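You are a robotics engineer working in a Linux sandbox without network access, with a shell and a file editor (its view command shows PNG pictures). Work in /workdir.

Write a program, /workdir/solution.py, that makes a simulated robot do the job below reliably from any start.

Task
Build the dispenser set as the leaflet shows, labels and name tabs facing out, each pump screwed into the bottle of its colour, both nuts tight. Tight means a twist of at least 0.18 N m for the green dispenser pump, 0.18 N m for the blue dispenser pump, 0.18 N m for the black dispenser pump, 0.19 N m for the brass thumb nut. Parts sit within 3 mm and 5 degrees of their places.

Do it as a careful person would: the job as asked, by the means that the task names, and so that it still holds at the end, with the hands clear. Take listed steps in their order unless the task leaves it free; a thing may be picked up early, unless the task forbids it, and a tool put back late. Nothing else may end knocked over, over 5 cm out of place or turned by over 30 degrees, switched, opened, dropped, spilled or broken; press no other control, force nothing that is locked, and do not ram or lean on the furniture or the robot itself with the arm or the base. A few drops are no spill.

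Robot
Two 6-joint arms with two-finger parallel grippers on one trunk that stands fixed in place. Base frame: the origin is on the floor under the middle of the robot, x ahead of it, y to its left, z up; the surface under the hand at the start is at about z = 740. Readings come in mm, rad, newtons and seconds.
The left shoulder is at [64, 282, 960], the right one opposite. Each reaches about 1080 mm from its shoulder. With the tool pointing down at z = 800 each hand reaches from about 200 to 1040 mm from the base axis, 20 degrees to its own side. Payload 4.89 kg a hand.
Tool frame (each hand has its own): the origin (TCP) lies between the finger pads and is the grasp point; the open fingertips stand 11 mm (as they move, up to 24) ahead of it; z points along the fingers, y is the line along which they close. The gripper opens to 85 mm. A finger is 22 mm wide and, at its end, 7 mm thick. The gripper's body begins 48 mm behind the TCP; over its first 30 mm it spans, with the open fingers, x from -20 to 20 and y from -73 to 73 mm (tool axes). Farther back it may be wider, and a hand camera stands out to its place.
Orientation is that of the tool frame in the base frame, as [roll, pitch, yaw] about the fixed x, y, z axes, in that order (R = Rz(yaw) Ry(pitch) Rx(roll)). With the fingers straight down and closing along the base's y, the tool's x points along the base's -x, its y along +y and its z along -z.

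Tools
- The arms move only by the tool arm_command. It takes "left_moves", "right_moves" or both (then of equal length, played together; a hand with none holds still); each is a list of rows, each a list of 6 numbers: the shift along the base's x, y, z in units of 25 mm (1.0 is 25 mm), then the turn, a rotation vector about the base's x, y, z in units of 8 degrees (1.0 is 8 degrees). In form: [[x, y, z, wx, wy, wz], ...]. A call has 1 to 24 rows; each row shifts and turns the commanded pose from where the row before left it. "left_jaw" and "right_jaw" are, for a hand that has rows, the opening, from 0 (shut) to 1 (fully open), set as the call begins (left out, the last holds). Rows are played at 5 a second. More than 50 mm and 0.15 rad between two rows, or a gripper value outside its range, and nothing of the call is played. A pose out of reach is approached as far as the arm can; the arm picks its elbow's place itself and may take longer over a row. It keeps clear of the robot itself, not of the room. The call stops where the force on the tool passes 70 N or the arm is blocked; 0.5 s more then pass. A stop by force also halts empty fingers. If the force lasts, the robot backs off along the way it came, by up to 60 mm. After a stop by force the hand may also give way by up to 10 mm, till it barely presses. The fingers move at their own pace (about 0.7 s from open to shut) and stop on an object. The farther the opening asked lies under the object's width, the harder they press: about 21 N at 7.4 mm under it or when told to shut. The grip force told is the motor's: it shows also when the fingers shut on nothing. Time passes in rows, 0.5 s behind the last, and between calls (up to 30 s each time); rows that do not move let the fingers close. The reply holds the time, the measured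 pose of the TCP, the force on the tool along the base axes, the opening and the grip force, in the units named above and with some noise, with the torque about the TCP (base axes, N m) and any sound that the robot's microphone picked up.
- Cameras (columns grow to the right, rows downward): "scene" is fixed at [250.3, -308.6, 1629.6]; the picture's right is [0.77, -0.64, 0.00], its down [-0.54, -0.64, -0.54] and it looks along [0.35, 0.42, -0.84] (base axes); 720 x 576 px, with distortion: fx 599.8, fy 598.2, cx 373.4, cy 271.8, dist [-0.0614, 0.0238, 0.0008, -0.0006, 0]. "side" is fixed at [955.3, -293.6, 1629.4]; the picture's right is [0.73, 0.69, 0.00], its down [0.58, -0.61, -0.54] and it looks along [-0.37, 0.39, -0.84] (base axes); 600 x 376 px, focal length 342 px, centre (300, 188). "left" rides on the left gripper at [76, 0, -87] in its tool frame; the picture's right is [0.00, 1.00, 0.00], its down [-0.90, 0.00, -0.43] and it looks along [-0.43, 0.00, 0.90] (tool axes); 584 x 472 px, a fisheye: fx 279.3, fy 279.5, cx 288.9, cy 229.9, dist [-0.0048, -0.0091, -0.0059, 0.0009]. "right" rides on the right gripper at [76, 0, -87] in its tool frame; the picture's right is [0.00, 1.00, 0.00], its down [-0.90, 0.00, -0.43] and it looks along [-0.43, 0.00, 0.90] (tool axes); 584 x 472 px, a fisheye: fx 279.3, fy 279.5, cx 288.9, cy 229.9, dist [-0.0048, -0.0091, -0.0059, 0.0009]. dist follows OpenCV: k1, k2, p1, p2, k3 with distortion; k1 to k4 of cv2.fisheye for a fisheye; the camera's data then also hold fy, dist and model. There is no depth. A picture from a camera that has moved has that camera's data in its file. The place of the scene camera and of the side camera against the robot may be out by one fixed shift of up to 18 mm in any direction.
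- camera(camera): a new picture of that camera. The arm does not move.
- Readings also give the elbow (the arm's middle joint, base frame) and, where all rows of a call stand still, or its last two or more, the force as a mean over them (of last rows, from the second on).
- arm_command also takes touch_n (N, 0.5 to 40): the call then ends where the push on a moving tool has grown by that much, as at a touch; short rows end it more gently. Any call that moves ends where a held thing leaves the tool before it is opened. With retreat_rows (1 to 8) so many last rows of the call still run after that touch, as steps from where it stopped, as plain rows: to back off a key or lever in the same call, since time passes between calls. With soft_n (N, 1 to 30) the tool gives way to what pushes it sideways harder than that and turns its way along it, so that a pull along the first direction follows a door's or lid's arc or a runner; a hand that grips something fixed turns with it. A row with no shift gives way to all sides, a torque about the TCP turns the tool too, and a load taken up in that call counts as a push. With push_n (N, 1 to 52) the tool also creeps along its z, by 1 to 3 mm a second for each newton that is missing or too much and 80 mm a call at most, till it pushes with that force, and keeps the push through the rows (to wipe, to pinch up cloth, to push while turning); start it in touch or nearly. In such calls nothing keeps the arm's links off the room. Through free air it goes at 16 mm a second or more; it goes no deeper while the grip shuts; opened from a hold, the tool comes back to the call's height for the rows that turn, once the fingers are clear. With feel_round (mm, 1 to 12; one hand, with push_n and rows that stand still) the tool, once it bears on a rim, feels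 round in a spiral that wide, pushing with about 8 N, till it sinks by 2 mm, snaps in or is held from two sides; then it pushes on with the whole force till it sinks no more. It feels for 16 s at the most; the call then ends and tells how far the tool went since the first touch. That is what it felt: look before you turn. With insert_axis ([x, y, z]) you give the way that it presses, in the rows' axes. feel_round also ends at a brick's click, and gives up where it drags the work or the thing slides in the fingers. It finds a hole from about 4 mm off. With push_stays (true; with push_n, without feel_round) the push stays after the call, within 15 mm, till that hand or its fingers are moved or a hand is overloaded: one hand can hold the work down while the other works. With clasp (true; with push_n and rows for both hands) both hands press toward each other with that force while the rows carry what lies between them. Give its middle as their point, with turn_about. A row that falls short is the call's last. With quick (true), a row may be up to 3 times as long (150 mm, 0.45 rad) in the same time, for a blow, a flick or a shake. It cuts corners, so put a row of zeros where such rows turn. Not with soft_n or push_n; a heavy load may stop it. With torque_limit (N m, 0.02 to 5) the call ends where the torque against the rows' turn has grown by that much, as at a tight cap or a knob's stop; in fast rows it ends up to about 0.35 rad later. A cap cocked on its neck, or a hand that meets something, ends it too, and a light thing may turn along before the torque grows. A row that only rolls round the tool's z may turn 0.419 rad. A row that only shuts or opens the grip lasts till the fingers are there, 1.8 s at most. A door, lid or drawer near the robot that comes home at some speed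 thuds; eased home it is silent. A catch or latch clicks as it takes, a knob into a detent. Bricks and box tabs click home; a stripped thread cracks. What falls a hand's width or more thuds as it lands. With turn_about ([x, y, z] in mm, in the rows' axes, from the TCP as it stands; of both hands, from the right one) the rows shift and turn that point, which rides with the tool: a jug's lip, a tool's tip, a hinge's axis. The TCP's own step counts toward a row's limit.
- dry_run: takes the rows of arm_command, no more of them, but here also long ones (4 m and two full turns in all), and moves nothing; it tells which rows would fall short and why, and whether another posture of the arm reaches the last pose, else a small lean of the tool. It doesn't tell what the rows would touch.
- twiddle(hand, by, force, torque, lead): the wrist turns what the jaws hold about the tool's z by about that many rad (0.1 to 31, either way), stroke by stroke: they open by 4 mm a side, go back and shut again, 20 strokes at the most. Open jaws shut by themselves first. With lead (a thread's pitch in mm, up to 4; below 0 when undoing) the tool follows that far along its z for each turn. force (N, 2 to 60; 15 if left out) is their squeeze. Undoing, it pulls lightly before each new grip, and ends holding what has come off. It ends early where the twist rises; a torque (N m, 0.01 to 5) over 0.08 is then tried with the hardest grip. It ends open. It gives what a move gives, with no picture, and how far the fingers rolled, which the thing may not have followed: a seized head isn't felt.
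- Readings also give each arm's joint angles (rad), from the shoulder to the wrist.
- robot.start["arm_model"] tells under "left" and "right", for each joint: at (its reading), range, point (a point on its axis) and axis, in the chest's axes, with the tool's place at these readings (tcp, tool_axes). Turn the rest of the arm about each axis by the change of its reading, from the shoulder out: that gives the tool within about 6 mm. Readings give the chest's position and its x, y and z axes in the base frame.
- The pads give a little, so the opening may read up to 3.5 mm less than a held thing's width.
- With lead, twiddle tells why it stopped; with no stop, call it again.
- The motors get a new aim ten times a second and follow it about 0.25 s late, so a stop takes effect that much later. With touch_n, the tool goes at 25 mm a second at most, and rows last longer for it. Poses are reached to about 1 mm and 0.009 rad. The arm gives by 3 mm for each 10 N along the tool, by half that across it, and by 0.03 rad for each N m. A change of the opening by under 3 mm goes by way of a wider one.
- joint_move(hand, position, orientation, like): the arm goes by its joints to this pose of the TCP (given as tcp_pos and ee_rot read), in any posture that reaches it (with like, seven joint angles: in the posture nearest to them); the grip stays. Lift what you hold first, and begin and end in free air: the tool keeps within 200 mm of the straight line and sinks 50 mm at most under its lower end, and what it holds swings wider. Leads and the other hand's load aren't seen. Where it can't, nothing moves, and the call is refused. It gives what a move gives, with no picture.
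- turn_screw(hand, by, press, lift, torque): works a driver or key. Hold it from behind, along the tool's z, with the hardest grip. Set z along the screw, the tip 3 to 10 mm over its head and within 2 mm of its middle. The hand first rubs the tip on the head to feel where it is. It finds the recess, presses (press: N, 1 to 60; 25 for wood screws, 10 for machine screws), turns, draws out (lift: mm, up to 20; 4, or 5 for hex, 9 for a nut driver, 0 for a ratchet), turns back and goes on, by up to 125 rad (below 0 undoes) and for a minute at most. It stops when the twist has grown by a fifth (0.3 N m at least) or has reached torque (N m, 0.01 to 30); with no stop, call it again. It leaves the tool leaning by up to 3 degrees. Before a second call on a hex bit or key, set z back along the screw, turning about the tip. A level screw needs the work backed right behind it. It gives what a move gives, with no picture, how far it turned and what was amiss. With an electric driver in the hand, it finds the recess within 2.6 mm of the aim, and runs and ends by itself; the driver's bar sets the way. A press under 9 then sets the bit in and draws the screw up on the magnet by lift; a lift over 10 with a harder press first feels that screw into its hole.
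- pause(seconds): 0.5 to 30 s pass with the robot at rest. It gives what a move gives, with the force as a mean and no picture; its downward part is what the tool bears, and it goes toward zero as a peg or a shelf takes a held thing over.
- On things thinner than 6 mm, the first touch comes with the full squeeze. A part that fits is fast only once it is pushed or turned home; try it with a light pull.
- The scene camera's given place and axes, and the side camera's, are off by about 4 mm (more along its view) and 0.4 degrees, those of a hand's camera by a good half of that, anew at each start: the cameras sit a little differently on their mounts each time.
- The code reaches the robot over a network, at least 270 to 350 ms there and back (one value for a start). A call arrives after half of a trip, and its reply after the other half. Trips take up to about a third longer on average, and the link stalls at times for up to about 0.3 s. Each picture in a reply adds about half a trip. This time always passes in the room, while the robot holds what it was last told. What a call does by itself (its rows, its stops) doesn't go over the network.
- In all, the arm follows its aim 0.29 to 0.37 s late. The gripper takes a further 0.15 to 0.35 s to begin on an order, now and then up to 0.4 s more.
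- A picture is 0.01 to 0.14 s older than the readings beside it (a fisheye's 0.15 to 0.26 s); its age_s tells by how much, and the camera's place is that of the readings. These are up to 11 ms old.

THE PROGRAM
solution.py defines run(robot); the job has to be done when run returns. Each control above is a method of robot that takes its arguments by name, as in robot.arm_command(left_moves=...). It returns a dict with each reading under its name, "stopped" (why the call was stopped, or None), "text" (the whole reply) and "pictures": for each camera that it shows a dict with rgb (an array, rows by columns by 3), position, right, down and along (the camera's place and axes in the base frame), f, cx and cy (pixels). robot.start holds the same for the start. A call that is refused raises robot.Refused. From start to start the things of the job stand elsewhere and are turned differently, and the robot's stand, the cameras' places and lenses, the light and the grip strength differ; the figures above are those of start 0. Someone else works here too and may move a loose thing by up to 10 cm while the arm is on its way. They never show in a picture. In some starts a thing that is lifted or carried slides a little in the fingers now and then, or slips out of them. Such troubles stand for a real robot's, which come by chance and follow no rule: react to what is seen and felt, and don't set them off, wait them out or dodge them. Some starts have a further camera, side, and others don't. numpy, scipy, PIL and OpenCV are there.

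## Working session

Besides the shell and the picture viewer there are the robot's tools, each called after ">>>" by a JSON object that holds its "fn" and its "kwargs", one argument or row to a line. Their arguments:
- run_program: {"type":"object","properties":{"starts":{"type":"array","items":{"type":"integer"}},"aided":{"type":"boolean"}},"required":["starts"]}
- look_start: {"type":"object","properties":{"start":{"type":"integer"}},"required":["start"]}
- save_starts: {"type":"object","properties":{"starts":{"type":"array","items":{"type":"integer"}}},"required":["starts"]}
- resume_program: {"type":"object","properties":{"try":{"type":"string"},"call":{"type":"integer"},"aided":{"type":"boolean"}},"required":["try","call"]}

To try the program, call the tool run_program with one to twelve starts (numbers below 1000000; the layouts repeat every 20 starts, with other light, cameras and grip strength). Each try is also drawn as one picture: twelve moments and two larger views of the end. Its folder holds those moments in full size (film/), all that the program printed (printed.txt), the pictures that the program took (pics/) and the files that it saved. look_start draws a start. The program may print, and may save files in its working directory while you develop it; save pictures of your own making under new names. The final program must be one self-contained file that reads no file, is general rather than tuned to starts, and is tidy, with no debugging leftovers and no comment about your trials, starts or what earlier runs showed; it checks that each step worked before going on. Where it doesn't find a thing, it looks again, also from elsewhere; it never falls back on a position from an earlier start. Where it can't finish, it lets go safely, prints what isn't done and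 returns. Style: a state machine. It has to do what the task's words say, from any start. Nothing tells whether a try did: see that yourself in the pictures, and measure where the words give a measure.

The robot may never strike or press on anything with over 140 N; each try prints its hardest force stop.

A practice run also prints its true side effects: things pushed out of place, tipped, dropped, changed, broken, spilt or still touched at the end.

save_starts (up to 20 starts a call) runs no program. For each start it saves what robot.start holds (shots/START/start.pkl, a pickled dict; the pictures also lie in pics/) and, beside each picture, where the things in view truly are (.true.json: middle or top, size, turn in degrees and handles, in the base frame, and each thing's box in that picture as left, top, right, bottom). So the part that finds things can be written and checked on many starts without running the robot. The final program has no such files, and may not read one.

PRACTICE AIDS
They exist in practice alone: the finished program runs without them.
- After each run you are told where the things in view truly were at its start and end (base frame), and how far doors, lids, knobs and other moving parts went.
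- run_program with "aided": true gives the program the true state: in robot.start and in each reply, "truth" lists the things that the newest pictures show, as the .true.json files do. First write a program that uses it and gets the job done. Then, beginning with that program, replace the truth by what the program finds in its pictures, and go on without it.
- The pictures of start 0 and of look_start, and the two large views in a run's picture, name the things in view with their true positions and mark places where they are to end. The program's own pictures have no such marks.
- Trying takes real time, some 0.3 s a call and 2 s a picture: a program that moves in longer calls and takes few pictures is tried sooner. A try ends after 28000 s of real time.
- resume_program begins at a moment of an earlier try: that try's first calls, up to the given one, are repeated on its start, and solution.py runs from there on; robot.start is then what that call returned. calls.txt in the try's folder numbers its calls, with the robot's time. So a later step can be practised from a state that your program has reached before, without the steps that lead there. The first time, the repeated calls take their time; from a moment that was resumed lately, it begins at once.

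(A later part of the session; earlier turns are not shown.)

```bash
            part.pose = measure(part, guess, views) if len(views) > 1 else None
            if part.pose:
                self.note(part, part.pose)
                part.measured, part.seated = True, self.sits(part, part.pose)
                return State.CHOOSE
        self.setbacks[part] += MOST_SETBACKS // 2
        raise Setback(f"the {part.name} is nowhere to be seen")

    def guesses(self):
        """Where the part is thought to be, then what is seen near its last place, then further off."""
        part, bench = self.part, self.bench
        if part.pose:
            yield part.pose
        spots = [bench.base.at([x, y, 40]) for x, y in SEARCH_SPOTS]
        if part.last_seen is not None:
            last = np.r_[part.last_seen[:2], bench.table + 40]
            spots = [last] + sorted(spots, key=lambda spot: length(spot - last))
        for spot in spots:
            views = self.look_round(spot, 280, 35 if isinstance(part, Bottle) else 22, 70)
            if len(views) > 1:
                yield from [fit.pose for fit in sightings(bench, part, views)[:2]]

    # ---- PICK: look again from just above the part, take it and lift it out ----

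    def pick(self):
        part, bench = self.part, self.bench
        its_turn = all(other.finished for other in bench.parts[:bench.parts.index(part)])
        self.transfer = (its_turn and bench.delivery(part, part.pose)) or bench.detour(part)
        if not self.transfer:
            raise Setback(f"no hand can take the {part.name}")
        arm, grasp, part.pose, _ = self.transfer
        self.use(arm)
        part.pose = self.last_look(grasp)
        tool = part.pose @ grasp.pose
        arm.move(self.over(tool).shifted(-12 * Z), speed=60)
        self.reach_down(tool)
        self.close_on(grasp.width)
        self.hold = grasp.pose.inv().shifted(arm.pose.step_to(tool)[:3] * [1, 0, 1])
        in_the_set = length(part.pose.p - part.set_on.p) < 15
        arm.move(arm.aim.shifted((part.entry + 5 if in_the_set else part.draw) * Z), speed=60)
        return State.PLACE

    def last_look(self, grasp):
        """Go over the part and give its pose as seen from there."""
        part, arm = self.part, self.arm
        over = self.over(part.pose @ grasp.pose)
        if isinstance(part, Bottle):
            aslant = over.R[2, 0] < 0.05
            self.travel(over if aslant else self.over(Pose(part.pose.p, pointing_down(over.yaw + 180))), grasp.opening)
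            fit = Fit(part.edges, part.pose, [arm.look()], [3, 3, 0, 0, 0, 0])
            seen = part.pose if fit.quality > 0.4 and length(fit.pose.p - part.pose.p) < 3 else None
            if seen and not aslant:
                self.travel(over)
        else:
            self.travel(over, grasp.opening)
            seen = measure(part, part.pose, [arm.look()])
        if not seen or length(part.pose.step_to(seen) / [6, 6, 6, 20, 20, 20]) > 1:
            raise Setback(f"the {part.name} is not where it was")
        return seen

    # ---- PLACE: carry the part to its target, feel it in and let go ----

    def place(self):
        part, arm, target = self.part, self.arm, self.transfer.target
        for_good = length(target.p - part.set_on.p) < 1
        entry = part.entry if for_good else part.draw
        self.travel(target.shifted(max(entry + 5, 50) * Z) @ self.hold.inv())
        self.hold = hold_in(arm.look(), part, self.hold)
        if for_good and isinstance(part, Pump):
            target = Pose(np.r_[self.bench.partner(part, Bottle).pose.at(84 * Z)[:2], target.p[2]], target.R)
        self.insert(target @ self.hold.inv(), entry)
        self.let_go()
        part.pose, part.seated, part.measured, part.turned = target, for_good, False, 0.0
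        return State.CHECK if for_good else State.FIND

    def insert(self, seat, entry):
        """Lower the hand to its seat. Where the part catches on a rim, lift it and try just beside."""
        part, arm = self.part, self.arm
        arm.move(seat.shifted(entry * Z), speed=60)
        if entry > 60 and arm.feel((14 - entry) * Z, 3, speed=25) and arm.pose.p[2] > seat.p[2] + 20:
            raise Setback(f"the tube of the {part.name} does not go in")
        untried = disc(np.zeros(3), 2.6, 0.6)
        for attempt in range(12):
            spot = seat.shifted(untried[0]).at_height(arm.aim.p[2] + 4 * (attempt > 0))
            if attempt:
                arm.move(arm.aim.at_height(spot.p[2]), spot, speed=40)
            arm.settle(spot, self.hold.at(part.guides))
            arm.feel((seat.p[2] - 5 - arm.aim.p[2]) * Z, 6)
            caught = (arm.pose.p - seat.p) * [1, 1, 0]
            if attempt % 4 == 0 and arm.pose.p[2] > seat.p[2] + part.sunk and not isinstance(part, Pump):
                arm.play([arm.aim] * 3, push_n=8, feel_round=3, insert_axis=[0, 0, -1])
            if not self.holding(self.transfer.grasp.width):
                raise Setback(f"the {part.name} has slipped out")
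            if arm.pose.p[2] < seat.p[2] + part.sunk:
                return
            untried = untried[1:][length(untried[1:] - caught) > 1.0]
            if not len(untried):
                break
        raise Setback(f"the {part.name} does not go in")

    # ---- CHECK: see that the part sits in its place ----

    def check(self):
        part = self.part
        views = [] if isinstance(part, Bottle) else [self.arm.look()]
        seen = self.seen_in_set(part, views) if views else None
        if not self.sits(part, seen):
            seen = self.seen_in_set(part, views + self.look_at_set(part))
        if not self.sits(part, seen):
            later = self.bench.parts[self.bench.parts.index(part) + 1:]
            if not part.turned and (isinstance(part, (Trough, Tab)) or not any(other.seated for other in later)):
                part.lose(part.goal.p)
                part.pose = seen
            raise Setback(f"the {part.name} does not sit in its place")
        if isinstance(part, Bottle):
            part.pose = seen
        if part.thread and not part.tight:
            return State.SCREW
        if isinstance(part, Pump):
            return State.STRAIGHTEN
        if isinstance(part, Bar):
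            self.measure_bottles()
        part.finished = True
        return State.CHOOSE

    def look_at_set(self, part):
        if isinstance(part, Bottle):
            return self.look_round(part.goal.at([0, 0, 70]), 200, 55, 30)
        return self.look_round(part.goal.at(part.core[0]), 200, 30, 60)

    def seen_in_set(self, part, views):
        """The pose in which the views show a part that has been put in, or None."""
        if not views:
            return None
        fit = fit_free(part, part.pose, views, 0.25)
        if fit.best_quality < 0.4:
            return None
        return part.right_way_round(fit.pose, views) if isinstance(part, Bottle) else fit.pose

    def sits(self, part, pose):
        """Whether that is the part's place for now. A bottle's last few degrees are left to STRAIGHTEN."""
        if not pose:
            return False
        place = part.goal if part.tight else part.set_on.shifted(-part.pitch * part.turned / 360 * Z)
        askew = 0 if part.thread else abs(wrap(pose.yaw - place.yaw, 360 / len(part.spins)))
        return length(pose.p - place.p) < 3 and pose.tilt < 5 and askew < (30 if isinstance(part, Bottle) else 5)

    def measure_bottles(self):
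        """The bar may have nudged the bottles, and the pumps have to hit their necks."""
        bottles = [part for part in self.bench.parts if isinstance(part, Bottle)]
        views = self.look_at_set(bottles[1])
        for bottle in bottles:
            seen = self.seen_in_set(bottle, views)
            if self.sits(bottle, seen):
                bottle.pose = seen

    # ---- SCREW: turn a nut or a pump down, stroke by stroke, till it is tight ----

    def screw(self):
        part = self.part
        arm, grasp = self.go_over_thread(), part.turning
        slack = arm.torque()
        while part.turned < 2 * part.thread + 360:
            self.take_thread()
            first = arm.posture(arm.pose).roll
            part.tight = self.stroke(slack)
            angle = first - arm.posture(arm.pose).roll
            part.turned += angle
            height = max(part.pose.p[2] - part.pitch * angle / 360, part.goal.p[2])
            if part.tight and isinstance(part, Pump):
                arm.twist(-BOTTLE_PLAY, step=5, rest=2)
                angle -= BOTTLE_PLAY
            part.pose = part.pose.turned(-angle * Z).at_height(height)
            arm.grip(grasp.opening)
            if part.tight or isinstance(part, Pump):
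                self.rise()
            if part.tight:
                return State.CHECK
        part.turned = 0.0
        raise Setback(f"the {part.name} does not get tight")

    def go_over_thread(self):
        part = self.part
        over = self.over(part.pose @ part.turning.pose)
        self.use(max(self.arms, key=lambda arm: min(arm.posture(over).spare, 30) + (arm is self.arm)))
        self.travel(self.over(self.wound_back()), part.turning.opening)
        return self.arm

    def wound_back(self):
        """The grasp on a threaded part that leaves the wrist the most room to turn it clockwise."""
        part, arm = self.part, self.arm
        tools = [part.pose.turned(yaw * Z) @ part.turning.pose for yaw in part.turning_yaws]
        limit = ROLL_LIMIT - (2 if part.turned < part.thread - 60 else BOTTLE_PLAY + 5)
        return max((tool for tool in tools if arm.posture(tool).roll < limit), key=lambda tool: arm.posture(tool).roll)

    def take_thread(self):
        arm, tool, width = self.arm, self.wound_back(), self.part.turning.width
        arm.twist(arm.posture(arm.aim).roll - arm.posture(tool).roll)
        if arm.aim.p[2] > tool.p[2] + 3:
            self.reach_down(tool)
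        else:
            arm.play([arm.aim.at_height(tool.p[2])])
        self.close_on(width, width - 9)

    def stroke(self, slack):
        """Turn the held part as far as the wrist goes, slowly near its seat. Tells whether it got tight."""
        part, arm = self.part, self.arm

        def left():
            return arm.posture(arm.aim).roll + ROLL_LIMIT

        if part.turned == 0:
            arm.play([arm.aim.shifted(-1.2 * Z)])
        end = arm.posture(arm.aim).roll - (part.thread - 70 - part.turned)
        for _ in range(40):
            if left() < 4 or arm.reading("ft_torque")[2] - slack > 0.1:
                break
            free = min(arm.posture(arm.aim).roll - end, left())
            if free > 5:
                stop = arm.twist(free, pitch=part.pitch, rest=2, torque_limit=0.15)
            else:
                stop = arm.twist(min(left(), 60), step=3, pitch=part.pitch, rest=2, torque_limit=0.1)
            if stop and left() > 7:
                arm.twist(4, step=2.1, rest=2)
        for _ in range(int(left() / 2.5)):
            arm.twist(2.5, rest=2)
            if arm.reading("ft_torque")[2] - slack > TIGHT_NM - 0.03 and arm.torque() - slack > TIGHT_NM:
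                return True
        return False

    # ---- STRAIGHTEN: a bottle turns along with its pump, so turn its label back to the front ----

    def straighten(self):
        pump = self.part
        bottle = self.bench.partner(pump, Bottle)
        for _ in range(4):
            seen = self.seen_in_set(bottle, self.look_at_set(bottle))
            if not seen:
                break
            bottle.pose = seen
            askew = wrap(seen.yaw - bottle.goal.yaw)
            if abs(askew) < 2.5:
                pump.finished = True
                return State.CHOOSE
            angle = np.clip(askew, -BOTTLE_PLAY, BOTTLE_PLAY)
            arm = self.go_over_thread()
            self.take_thread()
            arm.twist(angle, step=3, rest=2)
            pump.pose = pump.pose.turned(-angle * Z)
            arm.grip(pump.turning.opening)
            self.rise()
        raise Setback(f"the label of the {bottle.name} does not face out")

    # ---- REVIEW: look the whole set over, and check again what seems amiss ----

    def review(self):
        views = self.look_round(self.bench.base.at([-30, 0, 70]), 250, 45, 35)
        self.reviewed = True
        for part in self.bench.parts:
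            seen = self.seen_in_set(part, views)
            if not self.sits(part, seen):
                part.finished = False
            elif isinstance(part, Bottle) and abs(wrap(seen.yaw - part.goal.yaw)) > 3.5:
                self.bench.partner(part, Pump).finished = False
        return State.CHOOSE

    # ---- RECOVER: back off, and try again with a fresh look ----

    def recover(self):
        arm, part = self.arm, self.part
        if not part:
            arm.move(arm.aim.at_height(arm.parking.p[2]), arm.parking)
            return State.SURVEY
        if self.hold and arm.grip(0) and self.holding(self.transfer.grasp.width):
            clear = (self.transfer.target @ self.hold.inv()).p[2] + part.entry + 5
            arm.move(arm.aim.at_height(max(clear, arm.aim.p[2] + 5)), speed=40)
            if self.setbacks[part] % 2 == 0:
                self.aim_at_spare_spot()
            return State.PLACE
        if self.hold:
            part.lose((arm.pose @ self.hold).p)
            self.hold = None
        part.measured = False
        arm.grip(arm.opening + LETTING_GO)
        arm.move(arm.aim.at_height(max(arm.aim.p[2], self.bench.table + OVER_ALL_PARTS)), speed=80)
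        return State.CHOOSE

    def aim_at_spare_spot(self):
        """Have the held part set down, so that it can be taken anew."""
        part, solids = self.part, self.bench.solids(self.part)
        opening = self.transfer.grasp.width + LETTING_GO
        for spot in itertools.islice(self.bench.spare_spots(part), 100):
            for way in (spot @ level(0, 0, 0, spin) for spin in part.spins):
                if self.bench.can_descend(self.arm, way.shifted(2.5 * Z) @ self.hold.inv(), opening, 60, solids):
                    self.transfer = self.transfer._replace(target=way)
                    return

    # ---- the end: empty hands, out of the way, and a word on what is left ----

    def finish(self):
        for deed in (self.put_load_down, self.withdraw) if self.bench else ():
            try:
                deed()
            except (Setback, self.robot.Refused) as trouble:
                print(f"END: {trouble}")
        left = [part.name for part in self.bench.parts if not part.finished] if self.bench else ["everything"]
        print(f"Not done: {', '.join(left)}." if left else "The dispenser set is built.")

    def put_load_down(self):
        if self.hold:
            self.aim_at_spare_spot()
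            self.travel(self.transfer.target.shifted((self.part.draw + 10) * Z) @ self.hold.inv())

    def withdraw(self):
        arm = self.arm
        if self.hold:
            arm.feel((self.bench.table - arm.aim.p[2]) * Z, 4, speed=25)
            self.let_go()
        arm.grip(arm.opening + LETTING_GO)
        self.travel(arm.parking)


def run(robot):
    Job(robot).run()
E
python3 - <<'E'
import sys; sys.path.insert(0,'/workdir/dev')
from ed import *
sub(80,'''        arm.move(route[0], speed=100) if opening is not None and route[0].p[2] > arm.aim.p[2] + 5 else None
''','''        if opening is not None and route[0].p[2] > arm.aim.p[2] + 5:
            arm.move(route.pop(0))
''')
E
cat > dev/mock.py <<'E'
"""Kinematic mock: runs the whole state machine with truth for vision."""
from plan20 import *
import core
class MR:
    class Refused(Exception): pass
    def __init__(s,st):
        s.start=st; s.r={k:v for k,v in st.items() if k.startswith(('left','right'))}; s.r['stopped']=None; s.n=0; s.rows=0; s.pics=0
    def arm_command(s,**k):
        h='left' if 'left_moves' in k else 'right'; T=toolof(s.r,h); s.n+=1; j=s.job; a=j.arms[h=='right']; s.r=dict(s.r)
        assert len(k[h+'_moves'])<=24
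        for r in np.array(k[h+'_moves']):
            s.rows+=1
            if length(r[:3])*25>50 or length(r[3:])*8>(24 if length(np.cross(unit(r[3:]),T.R[:,2]))<.03 else 8.59): print('   BIG ROW',r,j.st)
            T=T.turned(r[3:]*8).shifted(r[:3]*25); po=a.posture(T)
            if min(po.spare,po.fold)<3 or abs(po.roll)>174: print('   LIMIT',np.round(po[:4]),j.st)
        if 'touch_n' in k and j.hold: T.p[2]=max(T.p[2],(j.transfer.target@j.hold.inv()).p[2])
        s.r[h+'_tcp_pos']=T.p; s.r[h+'_ee_rot']=Rotation.from_matrix(T.R).as_euler('xyz')
        if h+'_jaw' in k:
            w=k[h+'_jaw']*85
            if j.st.startswith('PICK') and w==0: w=j.transfer.grasp.width
            if j.st.startswith(('SCREW','STRAI')): w=max(w,j.part.turning.width)
            s.r[h+'_width']=w
        return s.r
    def pause(s,seconds): s.n+=1; return s.r
class MJ(Job):
    def step(s,state):
        s.st=f"{state.name} {s.part.name if s.part else ''}"; t=time.time(); o=super().step(state)
        if time.time()-t>4: print('   SLOW',s.st,round(time.time()-t))
        if state.name=='PICK': s.out.append(s.part.name.split()[-1][:3]+f":{s.arm.side[0].upper()}{s.transfer.grasp.cost:.0f}"+'*'*int(length(s.transfer.target.p-s.part.set_on.p)>1))
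        if state.name=='PLACE': s.T[s.part]=s.part.pose
        return o
    def find_base(s): return s.b
    def take_stock(s,views):
        T=truth(s.n); nuts=[t for t in T if 'nut' in t['name']]; nuts.sort(key=lambda t:length(t['centre']-s.bench.parts[4].goal.p)); s.T={}
        for p in s.bench.parts:
            t=nuts.pop(0) if isinstance(p,Nut) else [t for t in T if myname(t['name'])==p.name][0]
            s.note(p,tpose(t)); p.measured=not isinstance(p,Bottle)
        s.tweak()
    def tweak(s): pass
    def seen_in_set(s,p,v): return p.pose
    def stroke(s,slack):
        a=s.arm; l=a.posture(a.aim).roll+ROLL_LIMIT; need=s.part.thread+26*isinstance(s.part,Pump)-s.part.turned; a.twist(min(l,need)); return need<l
class FF:
    def __init__(s,e,g,*a,**k): s.pose=g; s.quality=s.best_quality=1
core.Fit=FF; core.measure=lambda p,g,v:g; core.hold_in=lambda v,p,h:h; Arm.calibrate=lambda s,v:None
def look(s): s.robot.pics+=1; return 1
Arm.look=look
def go(n,cls=MJ):
    r=MR(pickle.load(open(f'shots/{n}/start.pkl','rb'))); j=cls(r); r.job=j; j.n=n; j.b=level(*BS[n],740); j.out=[]; t=time.time(); j.run()
    print(n,*j.out,r.n,r.rows,r.pics,f'{time.time()-t:.0f}s',flush=True)
if __name__=='__main__':
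    for n in map(int,sys.argv[1:]): go(n)
E
export OMP_NUM_THREADS=1 OPENBLAS_NUM_THREADS=1; (timeout 550 python3 dev/mock.py 0 1 2 3 4 5 6 7 8 9 > /tmp/m0 2>&1 & timeout 550 python3 dev/mock.py 10 11 12 13 14 15 16 17 18 19 > /tmp/m1 2>&1; wait); cat /tmp/m0 /tmp/m1 | grep -v "is built" | uniq | head -70
```

```text
PICK: the fingers met something over the blue bottle
Not done: blue bottle, green bottle, locking bar, left nut, right nut, black pump, blue pump, green pump, drip trough, black name tab, blue name tab, green name tab.
0 bot:L2 114 1236 62 6s
PICK: the fingers met something over the blue bottle
Not done: blue bottle, green bottle, locking bar, left nut, right nut, black pump, blue pump, green pump, drip trough, black name tab, blue name tab, green name tab.
1 bot:L2 113 1228 62 6s
PICK: the fingers met something over the blue bottle
Not done: blue bottle, green bottle, locking bar, left nut, right nut, black pump, blue pump, green pump, drip trough, black name tab, blue name tab, green name tab.
2 bot:L2 113 1236 62 6s
PICK: the fingers met something over the blue bottle
Not done: blue bottle, green bottle, locking bar, left nut, right nut, black pump, blue pump, green pump, drip trough, black name tab, blue name tab, green name tab.
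3 bot:L2 114 1248 62 7s
PICK: the fingers met something over the blue bottle
Not done: blue bottle, green bottle, locking bar, left nut, right nut, black pump, blue pump, green pump, drip trough, black name tab, blue name tab, green name tab.
4 bot:L2 113 1243 62 7s
PICK: the fingers met something over the blue bottle
Not done: blue bottle, green bottle, locking bar, left nut, right nut, black pump, blue pump, green pump, drip trough, black name tab, blue name tab, green name tab.
5 bot:L2 114 1243 62 6s
PICK: the fingers met something over the blue bottle
Not done: blue bottle, green bottle, locking bar, left nut, right nut, black pump, blue pump, green pump, drip trough, black name tab, blue name tab, green name tab.
6 bot:L2 123 1262 62 7s
PICK: the fingers met something over the blue bottle
Not done: blue bottle, green bottle, locking bar, left nut, right nut, black pump, blue pump, green pump, drip trough, black name tab, blue name tab, green name tab.
7 bot:L2* bot:R2 164 1996 67 13s
PICK: the fingers met something over the green bottle
Not done: green bottle, locking bar, left nut, right nut, black pump, blue pump, green pump, drip trough, black name tab, blue name tab, green name tab.
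8 bot:R2 bot:L2 144 1501 70 13s
PICK: the fingers met something over the blue bottle
Not done: blue bottle, green bottle, locking bar, left nut, right nut, black pump, blue pump, green pump, drip trough, black name tab, blue name tab, green name tab.
9 bot:L2 114 1239 62 6s
PICK: the fingers met something over the blue bottle
Not done: blue bottle, green bottle, locking bar, left nut, right nut, black pump, blue pump, green pump, drip trough, black name tab, blue name tab, green name tab.
10 bot:L2 123 1292 62 6s
PICK: the fingers met something over the green bottle
Not done: green bottle, locking bar, left nut, right nut, black pump, blue pump, green pump, drip trough, black name tab, blue name tab, green name tab.
11 bot:R2 bot:L2 169 2052 70 16s
PICK: the fingers met something over the green bottle
Not done: green bottle, locking bar, left nut, right nut, black pump, blue pump, green pump, drip trough, black name tab, blue name tab, green name tab.
12 bot:R10 bot:L14 143 1505 70 20s
PICK: the fingers met something over the blue bottle
Not done: blue bottle, green bottle, locking bar, left nut, right nut, black pump, blue pump, green pump, drip trough, black name tab, blue name tab, green name tab.
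13 bot:L2 121 1234 62 6s
PICK: the fingers met something over the blue bottle
Not done: blue bottle, green bottle, locking bar, left nut, right nut, black pump, blue pump, green pump, drip trough, black name tab, blue name tab, green name tab.
14 bot:L2 122 1283 62 8s
PICK: the fingers met something over the blue bottle
Not done: blue bottle, green bottle, locking bar, left nut, right nut, black pump, blue pump, green pump, drip trough, black name tab, blue name tab, green name tab.
15 bot:L2 122 1268 62 7s
PICK: the fingers met something over the blue bottle
Not done: blue bottle, green bottle, locking bar, left nut, right nut, black pump, blue pump, green pump, drip trough, black name tab, blue name tab, green name tab.
16 bot:L2 123 1258 62 6s
PICK: the fingers met something over the blue bottle
Not done: blue bottle, green bottle, locking bar, left nut, right nut, black pump, blue pump, green pump, drip trough, black name tab, blue name tab, green name tab.
17 bot:L2 114 1248 62 6s
PICK: the fingers met something over the blue bottle
Not done: blue bottle, green bottle, locking bar, left nut, right nut, black pump, blue pump, green pump, drip trough, black name tab, blue name tab, green name tab.
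18 bot:L2 114 1224 62 6s
PICK: no hand can take the black bottle
Not done: black bottle, blue bottle, green bottle, locking bar, left nut, right nut, black pump, blue pump, green pump, drip trough, black name tab, blue name tab, green name tab.
19 77 824 45 6s
```

```bash
cd /workdir && wc -l src/*.py dev/*.py && cat src/10_geometry.py src/20_vision.py
```

```text
   226 src/10_geometry.py
   274 src/20_vision.py
    92 src/30_shapes.py
   235 src/40_parts.py
   182 src/50_arm.py
   142 src/60_bench.py
    56 src/70_finding.py
   521 src/80_job.py
   102 dev/aid.py
    35 dev/ba.py
    42 dev/cam.py
    28 dev/core.py
    16 dev/ds.py
    25 dev/e1.py
    37 dev/e2.py
     6 dev/ed.py
    26 dev/f1.py
    35 dev/f2.py
    25 dev/f3.py
    31 dev/lib0.py
    15 dev/m1.py
    30 dev/m2.py
    44 dev/m3.py
    52 dev/mock.py
    21 dev/plan20.py
    29 dev/rec.py
    29 dev/shapefit.py
    10 dev/t.py
    17 dev/t10.py
    10 dev/t11.py
    24 dev/t12.py
    11 dev/t2.py
     6 dev/t3.py
    16 dev/t4.py
    13 dev/t5.py
    17 dev/t6.py
    17 dev/t7.py
    31 dev/t8.py
     9 dev/t9.py
    27 dev/vw.py
    12 dev/x.py
  2576 total
import enum
import functools
import itertools
from collections import Counter, namedtuple

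import cv2
import numpy as np
from scipy.spatial import ConvexHull
from scipy.spatial.transform import Rotation

# Lengths are in mm and angles in degrees, unless a name says otherwise.

# --------------------------------------------------------------------------
# Geometry
# --------------------------------------------------------------------------

X, Y, Z = np.eye(3)


def turn(vector):
    """The rotation matrix of a rotation vector."""
    return cv2.Rodrigues(np.radians(np.asarray(vector, float)))[0]


def turn_of(matrix):
    """The rotation vector of a rotation matrix."""
    return Rotation.from_matrix(matrix).as_rotvec(degrees=True)


def wrap(angle, period=360.0):
    return (angle + period / 2) % period - period / 2


def dot(first, second):
    return np.einsum("...i,...i", first, second)


def length(vector):
    return np.sqrt(dot(vector, vector))


def unit(vector):
    return vector / (length(vector)[..., None] + 1e-12)


def heading(vector):
    return float(np.degrees(np.arctan2(vector[1], vector[0])))


class Pose:
    """A frame: its origin p, and its axes as the columns of R."""

    def __init__(self, p=(0, 0, 0), R=None):
        self.p = np.array(p, float)
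        self.R = np.eye(3) if R is None else np.array(R, float)

    def __matmul__(self, other):
        return Pose(self.at(other.p), self.R @ other.R)

    def __repr__(self):
        x, y, z = self.p
        return f"[{x:.1f}, {y:.1f}, {z:.1f}] yaw {self.yaw:.1f} tilt {self.tilt:.1f}"

    def at(self, points):
        return np.asarray(points, float) @ self.R.T + self.p

    def inv(self):
        return Pose(-self.p @ self.R, self.R.T)

    def shifted(self, shift):
        return Pose(self.p + shift, self.R)

    def at_height(self, z):
        return Pose([self.p[0], self.p[1], z], self.R)

    def turned(self, vector, about=None):
        """Turned about the outer frame's axes, through a point (or its own origin)."""
        about = self.p if about is None else about
        matrix = turn(vector)
        return Pose(about + matrix @ (self.p - about), matrix @ self.R)

    def nudged(self, step):
        """Shifted by step[:3] and turned by step[3:], in its own axes."""
        return self @ Pose(step[:3], turn(step[3:]))

    def step_to(self, other):
        """The step with which nudged() gives the other pose."""
        relative = self.inv() @ other
        return np.r_[relative.p, turn_of(relative.R)]

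    @property
    def yaw(self):
        return heading(self.R[:, 0])

    @property
    def tilt(self):
        return float(np.degrees(np.arccos(np.clip(self.R[2, 2], -1, 1))))


def level(x, y, z, yaw=0.0):
    return Pose([x, y, z], turn(yaw * Z))


def pointing_down(yaw=0.0, lean=0.0):
    """Tool axes. At yaw 0 the fingers close along y; a lean points them towards +x."""
    return turn(yaw * Z) @ turn(-lean * Y) @ np.diag([-1.0, 1.0, -1.0])


def corners(xs, ys, zs):
    return np.array(list(itertools.product(xs, ys, zs)), float)


def disc(centre, radius, step):
    """The points of a level grid around a centre, the nearest first."""
    ticks = np.arange(-(radius // step), radius // step + 1) * step
    shifts = corners(ticks, ticks, [0])
    shifts = shifts[np.argsort(length(shifts), kind="stable")]
    return centre + shifts[length(shifts) <= radius]


def skin(block, spacing):
    """Points all over the convex hull of a set of points."""
    hull = ConvexHull(block)
    points = [block[hull.vertices]]
    for a, b, c in block[hull.simplices]:
        count = int(length(np.array([a - b, b - c, c - a])).max() / spacing * 2) + 1
        u, v = np.triu_indices(count + 1)
        points.append((np.outer(u, a) + np.outer(v - u, b) + np.outer(count - v, c)) / count)
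    points = np.vstack(points)
    return points[np.unique(np.rint(points / spacing), axis=0, return_index=True)[1]]


def balls(points, radius):
    """Rows of x, y, z and radius."""
    return np.c_[points, np.full(len(points), float(radius))]


class Solid:
    """A box whose upright edges are rounded. A single number for an axis is a half size."""

    def __init__(self, xs, ys, zs, radius=0.0, frame=Pose()):
        self.bounds = np.array([(-span, span) if np.isscalar(span) else span for span in (xs, ys, zs)], float)
        self.radius, self.frame = radius, frame
        self.middle = frame.at(self.bounds.mean(1))
        self.half = np.ptp(self.bounds, axis=1) / 2
        self.extent = abs(frame.R) @ self.half

    def moved(self, pose):
        return Solid(*self.bounds, self.radius, pose @ self.frame)

    def distance(self, points):
        over = abs((points - self.middle) @ self.frame.R) - self.half
        flat, up = over[..., :2] + self.radius, over[..., 2]
        side = length(np.maximum(flat, 0)) + np.minimum(flat.max(-1), 0) - self.radius
        return np.hypot(np.maximum(side, 0), np.maximum(up, 0)) + np.minimum(np.maximum(side, up), 0)

    def block(self):
        """The solid as a convex set of points."""
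        core = corners(*np.outer(self.half - [self.radius, self.radius, 0], (-1, 1)))
        ring = np.array([turn(angle * Z) @ X for angle in range(0, 360, 30)]) * self.radius
        points = np.unique((core[:, None] + ring).reshape(-1, 3).round(6), axis=0)
        return self.middle + points @ self.frame.R.T


def clearance(spheres, solids, enough):
    """How far some balls keep off the solids, counted up to what is enough."""
    points, radii = spheres[:, :3], spheres[:, 3]
    margin = radii.max() + enough
    low, high = points.min(0), points.max(0)
    middle, extent = (low + high) / 2, (high - low) / 2 + margin
    gap = enough
    for solid in solids:
        if (abs(solid.middle - middle) < solid.extent + extent).all():
            near = (abs(points - solid.middle) < solid.extent + margin).all(1)
            gap = (solid.distance(points[near]) - radii[near]).min(initial=gap)
    return gap


# --------------------------------------------------------------------------
# The hand's shape, in the tool frame
# --------------------------------------------------------------------------

FULL_OPENING = 85.0
CAMERA = np.array([76.0, 0.0, -87.0])


def fingertip(opening):
    """How far the fingertips stand ahead of the TCP."""
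    return float(np.interp(opening, [0, 20, 28, 38, 48, 60, 72, 85],
                           [23.7, 23.9, 23.5, 22.6, 21.2, 18.9, 15.7, 11.0]))


def gripper_blocks(opening):
    """The fingers, their links and the palm, as convex sets of points in the tool frame."""
    half, tip = opening / 2, fingertip(opening)
    knuckle_y = np.interp(opening, [0, 38, 85], [62, 67, 69])
    knuckle_z = np.interp(opening, [0, 38, 85], [-62, -75, -91])
    pad = corners((-11, 11), (half, half + 7.5), (tip, tip - 38))
    back = corners((-11, 11), (half + 6, half + 13), (tip - 6, tip - 38))
    links = np.vstack([corners((-14, 14), (half + 1, half + 13), [tip - 38]),
                       corners((-14, 14), [half + 31], [tip - 45]),
                       corners((-14, 14), [knuckle_y], [knuckle_z]),
                       corners((-20, 20), (half + 1, half + 13), [tip - 46]),
                       corners((-20, 20), (6, 30), [-84])])
    palm = np.vstack([corners((-12, 12), (-20, 20), [-49]), corners((-18, 18), (-40, 40), [-85])])
    return [block * [1, side, 1] for block in (pad, back, links) for side in (-1, 1)] + [palm]


@functools.cache
def hand_balls(opening):
    """Balls that cover the hand, with some room to spare."""
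    blocks = gripper_blocks(opening) + [corners((-54, -30), (-22, 22), (-85, -121)),
                                        corners((64, 97), (-16, 16), (-84, -115)),
                                        corners((35, 66), (-16, 16), (-105, -126)),
                                        corners((-20, 20), (-45, 45), (-85, -102)),
                                        Solid(38, 38, (-205, -102), 38).block()]
    return np.vstack([balls(skin(block, 5), 1.5) for block in blocks[:4]]
                     + [balls(skin(block, 9), 4) for block in blocks[4:]])


def viewpoint(target, distance, bearing, slant):
    """The tool pose whose camera looks at a target along a bearing, slant degrees off the vertical."""
    axes = pointing_down(bearing, slant - 15)
    return Pose(target - distance * pointing_down(bearing, slant)[:, 2] - axes @ CAMERA, axes)


# --------------------------------------------------------------------------
# Pictures, and fitting a part's edges to them
# --------------------------------------------------------------------------

# Weights of red, green and blue whose sum rises on the way off a thing of that colour.
TINTS = {"green": (1.2, -1.4, 0.4), "blue": (1.2, 0.0, -1.0), "brass": (-0.7, -0.3, 1.0), "wood": (-0.6, -0.2, 1.0),
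         "black": (0.33, 0.33, 0.33), "shade": (0.33, 0.33, 0.33), "steel": (0.33, 0.33, 0.33)}


def is_coloured(rgb, colour):
    """Which of these balanced pixels may be of that colour. Steel mirrors any colour."""
    red, green, blue = np.moveaxis(rgb, -1, 0)
    if colour == "green":
        return green > 1.25 * np.maximum(red, blue) + 0.015
    if colour == "blue":
        return (blue > 1.35 * red + 0.03) & (blue > green)
    if colour == "brass":
        return (blue < 0.42 * green - 0.02) & (green > 0.6 * red) & (green < red)
    if colour == "black":
        return (rgb.max(-1) < 0.36) & (np.maximum(green, blue) < 1.25 * red + 0.04) & (red < blue + 0.14)
    return np.ones(red.shape, bool)


class Mount:
    """How a hand camera sits against its stated place, as a step for Pose.nudged."""

    SPREAD = np.array([3.0, 3.0, 6.0, 0.4, 0.4, 0.4])

    def __init__(self):
        self.error = np.zeros(6)


class View:
    """A picture of a hand camera, balanced so that the table is grey."""

    def __init__(self, picture, mount, tool, opening):
        left, _, right = np.linalg.svd(np.array([picture[k] for k in ("right", "down", "along")]).T)
        self.stated = Pose(picture["position"], left @ right)
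        self.mount, self.tool = mount, tool
        self.focal = np.array([picture["f"], picture.get("fy", picture["f"])])
        self.centre = np.array([picture["cx"], picture["cy"]])
        self.dist = np.array(picture["dist"][:4], float)
        self.rgb = picture["rgb"].astype(np.float32)
        self.clear = self._lens_circle()
        self.hide(tool.at(block) for block in gripper_blocks(opening))
        self._balance()

    @property
    def pose(self):
        return self.stated.nudged(self.mount.error)

    def _lens_circle(self):
        rows, columns = np.indices(self.rgb.shape[:2])
        inside = np.hypot(columns - self.centre[0], rows - self.centre[1]) < 1.03 * self.focal[0]
        inside[:3] = inside[-3:] = inside[:, :3] = inside[:, -3:] = False
        return inside.astype(np.uint8)

    def _balance(self):
        pixels = self.rgb[::3, ::3][self.clear[::3, ::3] > 0] + 1
        grey = pixels.mean(1)
        bright = pixels[(grey >= np.median(grey)) & (grey <= np.percentile(grey, 97))]
        tint = np.log(bright / bright.mean(1, keepdims=True))
        cast = np.zeros(3)
        for width in (0.12, 0.08, 0.05, 0.03, 0.03):
            weight = np.exp(-0.5 * (length(tint - cast) / width) ** 2) + 1e-12
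            cast = weight @ tint / weight.sum()
        self.rgb *= (np.exp(-cast) / np.percentile(grey, 80)).astype(np.float32)
        self.smooth = cv2.GaussianBlur(self.rgb, (0, 0), 0.7)

    def hide(self, blocks, margin=6):
        """Leave out what lies behind these convex sets of points."""
        for block in blocks:
            first, second = np.triu_indices(len(block), 1)
            share = np.linspace(0, 1, 6)[:, None, None]
            points = (block[first] * share + block[second] * (1 - share)).reshape(-1, 3)
            hull = cv2.convexHull(np.rint(self.project(points)).astype(np.int32))
            cv2.fillConvexPoly(self.clear, hull, 0)
            cv2.polylines(self.clear, [hull], True, 0, 2 * margin)

    def project(self, points):
        pose = self.pose
        local = (points - pose.p) @ pose.R
        radius = np.hypot(local[..., 0], local[..., 1]) + 1e-9
        angle = np.minimum(np.arctan2(radius, local[..., 2]), 1.5)
        bent = angle * np.polyval([*self.dist[::-1], 1], angle * angle)
        return local[..., :2] * (bent / radius)[..., None] * self.focal + self.centre

    def sees(self, pixels):
        return sample(self.clear, pixels, cv2.INTER_NEAREST) > 0

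    def shows(self, points, detail):
        """Which points are in the picture, and near enough to make out a detail of that size."""
        return self.sees(self.project(points)) & (1.4 * length(points - self.pose.p) < detail * self.focal[0])

    def gaps(self, points, colour):
        """How far each point lies, across the line of sight, from the nearest patch of that colour."""
        pixels = cv2.distanceTransform((~is_coloured(self.smooth, colour)).astype(np.uint8), cv2.DIST_L2, 3)
        return sample(pixels, self.project(points), cv2.INTER_NEAREST) * length(points - self.pose.p) / self.focal[0]


def sample(image, pixels, how=cv2.INTER_LINEAR):
    """The image's values at an array of (column, row) places; zero outside of it."""
    flat = pixels.reshape(-1, 2)
    padded = np.zeros(((len(flat) // 512 + 1) * 512, 2), np.float32)
    padded[:len(flat)] = flat
    values = cv2.remap(image, padded.reshape(-1, 512, 2), None, how)
    return values.reshape(len(padded), -1)[:len(flat)].reshape(pixels.shape[:-1] + image.shape[2:])


class Edges:
    """Points along a part's edges, in its own frame.

    Each has the edge's direction (along), the way off the part (out), the normals of the faces beside
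    it and the part's colour there. It shows where just one of those faces is seen; a print has only one.
    """

    FIELDS = ("point", "along", "out", "face", "other_face", "colour")

    def __init__(self, point, along, out, face, other_face, colour):
        self.point, self.along, self.out, self.face, self.other_face = (
            np.array(np.broadcast_to(value, np.shape(point)), float) for value in (point, along, out, face, other_face))
        self.colour = np.array(np.broadcast_to(colour, len(point)))
        self.tint = np.array([TINTS[name] for name in self.colour]).reshape(-1, 3)
        self.signed = self.colour != "steel"

    def __add__(self, other):
        return Edges(*(np.concatenate([getattr(self, name), getattr(other, name)]) for name in self.FIELDS))

    def __getitem__(self, which):
        return Edges(*(getattr(self, name)[which] for name in self.FIELDS))

    def moved(self, pose):
        return Edges(pose.at(self.point), *(getattr(self, name) @ pose.R.T for name in self.FIELDS[1:-1]), self.colour)

    def showing(self, eye):
        """Which points show from the eye (or from each of several eyes), given in the part's frame."""
        first, second = (eye @ face.T - (self.point * face).sum(1) for face in (self.face, self.other_face))
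        steep = first > 0.22 * length(eye - self.point.mean(0))[..., None]
        return np.where(self.other_face.any(1), (first > 0) != (second > 0), steep)

    def painted(self, rgb, which=slice(None)):
        """Which of these pixels, taken at some of the points, have the part's colour."""
        result = np.zeros(rgb.shape[:-1], bool)
        for name in set(self.colour):
            rows = (self.colour == name)[which]
            result[rows] = is_coloured(rgb[rows], name)
        return result


class Match:
    """The edge in one view that lies nearest to each showing point of a part."""

    STEP = 0.5

    def __init__(self, edges, pose, view, reach):
        edges = edges[edges.showing(pose.inv().at(view.pose.p))]
        pixel = view.project(pose.at(edges.point))
        along = unit(view.project(pose.at(edges.point + 0.2 * edges.along)) - pixel)
        normal = along[:, ::-1] * [1, -1]
        outward = view.project(pose.at(edges.point + 0.2 * edges.out)) - pixel
        normal *= np.where((normal * outward).sum(1) < 0, -1, 1)[:, None]
        offset, strength = self._strongest(edges, view, pixel, along, normal, reach)
        target = pixel + offset[:, None] * normal
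        seen = view.sees(pixel) & view.sees(target)
        found = seen & (strength > 0.035)
        self.view, self.showing, self.expected = view, len(pixel), int(seen.sum())
        self.point, self.target, self.normal = edges.point[found], target[found], normal[found]
        self.weight = np.minimum(strength[found] / 0.12, 1)

    def _strongest(self, edges, view, pixel, along, normal, reach):
        offsets = np.arange(-reach - 3, reach + 1.6, self.STEP)
        line = pixel[:, None] + offsets[:, None] * normal[:, None]
        colour = sum(sample(view.rgb, line + side * along[:, None], cv2.INTER_CUBIC)
                     for side in (-1.5, -0.5, 0.5, 1.5)) / 4
        painted = edges.painted(colour)
        value, grey = (colour[:, 3:] * edges.tint[:, None]).sum(2), colour[:, 6:-3].mean(2)
        slope = value[:, 4:] + value[:, 3:-1] - value[:, 1:-3] - value[:, :-4]
        slope = np.where(edges.signed[:, None], slope, abs(slope)) / 1.5
        before, here, after = slope[:, :-2], slope[:, 1:-1], slope[:, 2:]
        peak = (here >= before) & (here > after) & (painted[:, :-9] | painted[:, 3:-6])
        strength, offsets = np.where(peak, here, 0) / (grey + 0.15), offsets[6:-3]
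        merit = np.sqrt(np.clip(strength, 1e-9, 0.5)) * np.exp(-0.7 * (offsets / reach) ** 2)
        best = np.arange(len(pixel)), merit.argmax(1)
        fine = (after - before)[best] / (2 * np.maximum((2 * here - before - after)[best], 1e-6))
        return offsets[best[1]] + self.STEP * np.clip(fine, -0.5, 0.5), strength[best]

    def misses(self, pose):
        return ((self.view.project(pose.at(self.point)) - self.target) * self.normal).sum(1)

    def hits(self, pose):
        return self.weight[abs(self.misses(pose)) < 1.2].sum()


class Fit:
    """A part's pose as fitted to its edges in some views, beginning at a guess.

    spread says how far the guess may be off (0 holds it fixed), as a step in the given frame or else
    in level axes at the part's origin. The mounts that are named are fitted along with it.
    quality is the share of the expected edge points that were found in their place, best_quality is
    that share in the two best views alone, and doubt is what is left of the spread.
    """

    def __init__(self, edges, guess, views, spread, reaches=(6, 4, 2.5, 2, 2), frame=None, mounts=()):
        self.frame, self.mounts = frame or Pose(guess.p), mounts
        self.guess = self.frame.inv() @ guess
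        spread = np.concatenate([spread] + [mount.SPREAD for mount in mounts]).astype(float)
        state = np.concatenate([np.zeros(6)] + [mount.error for mount in mounts])
        free = np.flatnonzero(spread)
        prior = np.diag(spread[free] ** -2)
        for reach in reaches:
            self.matches = [Match(edges, self._take(state), view, reach) for view in views]
            misses = self._misses(state)
            slopes = np.stack([(self._misses(state + 0.01 * np.eye(len(state))[i]) - misses) / 0.01
                               for i in free], 1)
            trust = np.concatenate([match.weight for match in self.matches])
            step = np.zeros(len(free))
            for width in reach * np.array([0.8, 0.5, 0.3, 0.25, 0.25]):
                weighted = slopes.T * trust / (1 + ((misses + slopes @ step) / width) ** 2)
                certainty = weighted @ slopes + prior
                step = -np.linalg.solve(certainty, weighted @ misses + prior @ state[free])
            state[free] += step
        self.pose = self._take(state)
        hits, expected, showing = np.array([(match.hits(self.pose), match.expected, match.showing)
                                            for match in self.matches]).T
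        self.expected = expected.sum()
        self.quality = hits.sum() / max(self.expected, 12)
        self.best_quality = np.sort(hits / np.maximum(np.maximum(expected, 0.7 * showing), 12))[-2:].mean()
        doubt = np.zeros(len(state))
        doubt[free] = np.sqrt(np.diag(np.linalg.inv(certainty)))
        self.doubt = doubt[:6]

    def _take(self, state):
        for index, mount in enumerate(self.mounts, 1):
            mount.error = state[6 * index:6 * index + 6].copy()
        return self.frame.nudged(state[:6]) @ self.guess

    def _misses(self, state):
        pose = self._take(state)
        return np.concatenate([match.misses(pose) for match in self.matches])


def contrast(edges, origins, views, gap):
    """For the edges shifted to each of many origins: how well the colour steps across them (-1 to 1)."""
    total, count = np.zeros(len(origins)), np.zeros(len(origins))
    for view in views:
        shown = np.flatnonzero(view.shows(origins + edges.point.mean(0), gap))
        place, which = np.nonzero(edges.showing(view.pose.p - origins[shown]))
        points = origins[shown[place]] + edges.point[which]
        across = unit(np.cross(edges.along[which], view.pose.p - points))
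        across *= gap * np.sign(dot(across, edges.out[which]))[:, None]
        inner, outer = view.project(points - across), view.project(points + across)
        seen = view.sees(inner) & view.sees(outer)
        inside, outside = sample(view.smooth, inner), sample(view.smooth, outer)
        rise = np.tanh(dot(np.log((outside + 0.08) / (inside + 0.08)), edges.tint[which]) / 0.3)
        rise = np.minimum(np.where(edges.signed[which], rise, abs(rise)), 0.3 + edges.painted(inside, which))
        total += np.bincount(shown[place], rise * seen, len(origins))
        count += np.bincount(shown[place], 0.4 + 0.6 * seen, len(origins))
    return total / (count + 10)


def search(edges, origins, rest, yaws, views, gap, keep=1):
    """The poses that suit the views best, for a part in its rest at any of the origins and yaws."""
    found = []
    for yaw in yaws:
        pose = level(0, 0, 0, yaw) @ rest
        scores = contrast(edges.moved(pose), origins, views, gap)
        found += [(scores[i], origins[i], pose) for i in np.argsort(-scores)[:20 * keep]]
    best = []
    for score, origin, pose in sorted(found, key=lambda entry: -entry[0]):
        if len(best) < keep and score > 0.1 and all(length(origin - other) > 7 * gap for other, _ in best):
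            best.append((origin, pose))
    return [pose.shifted(origin) for origin, pose in best]
```

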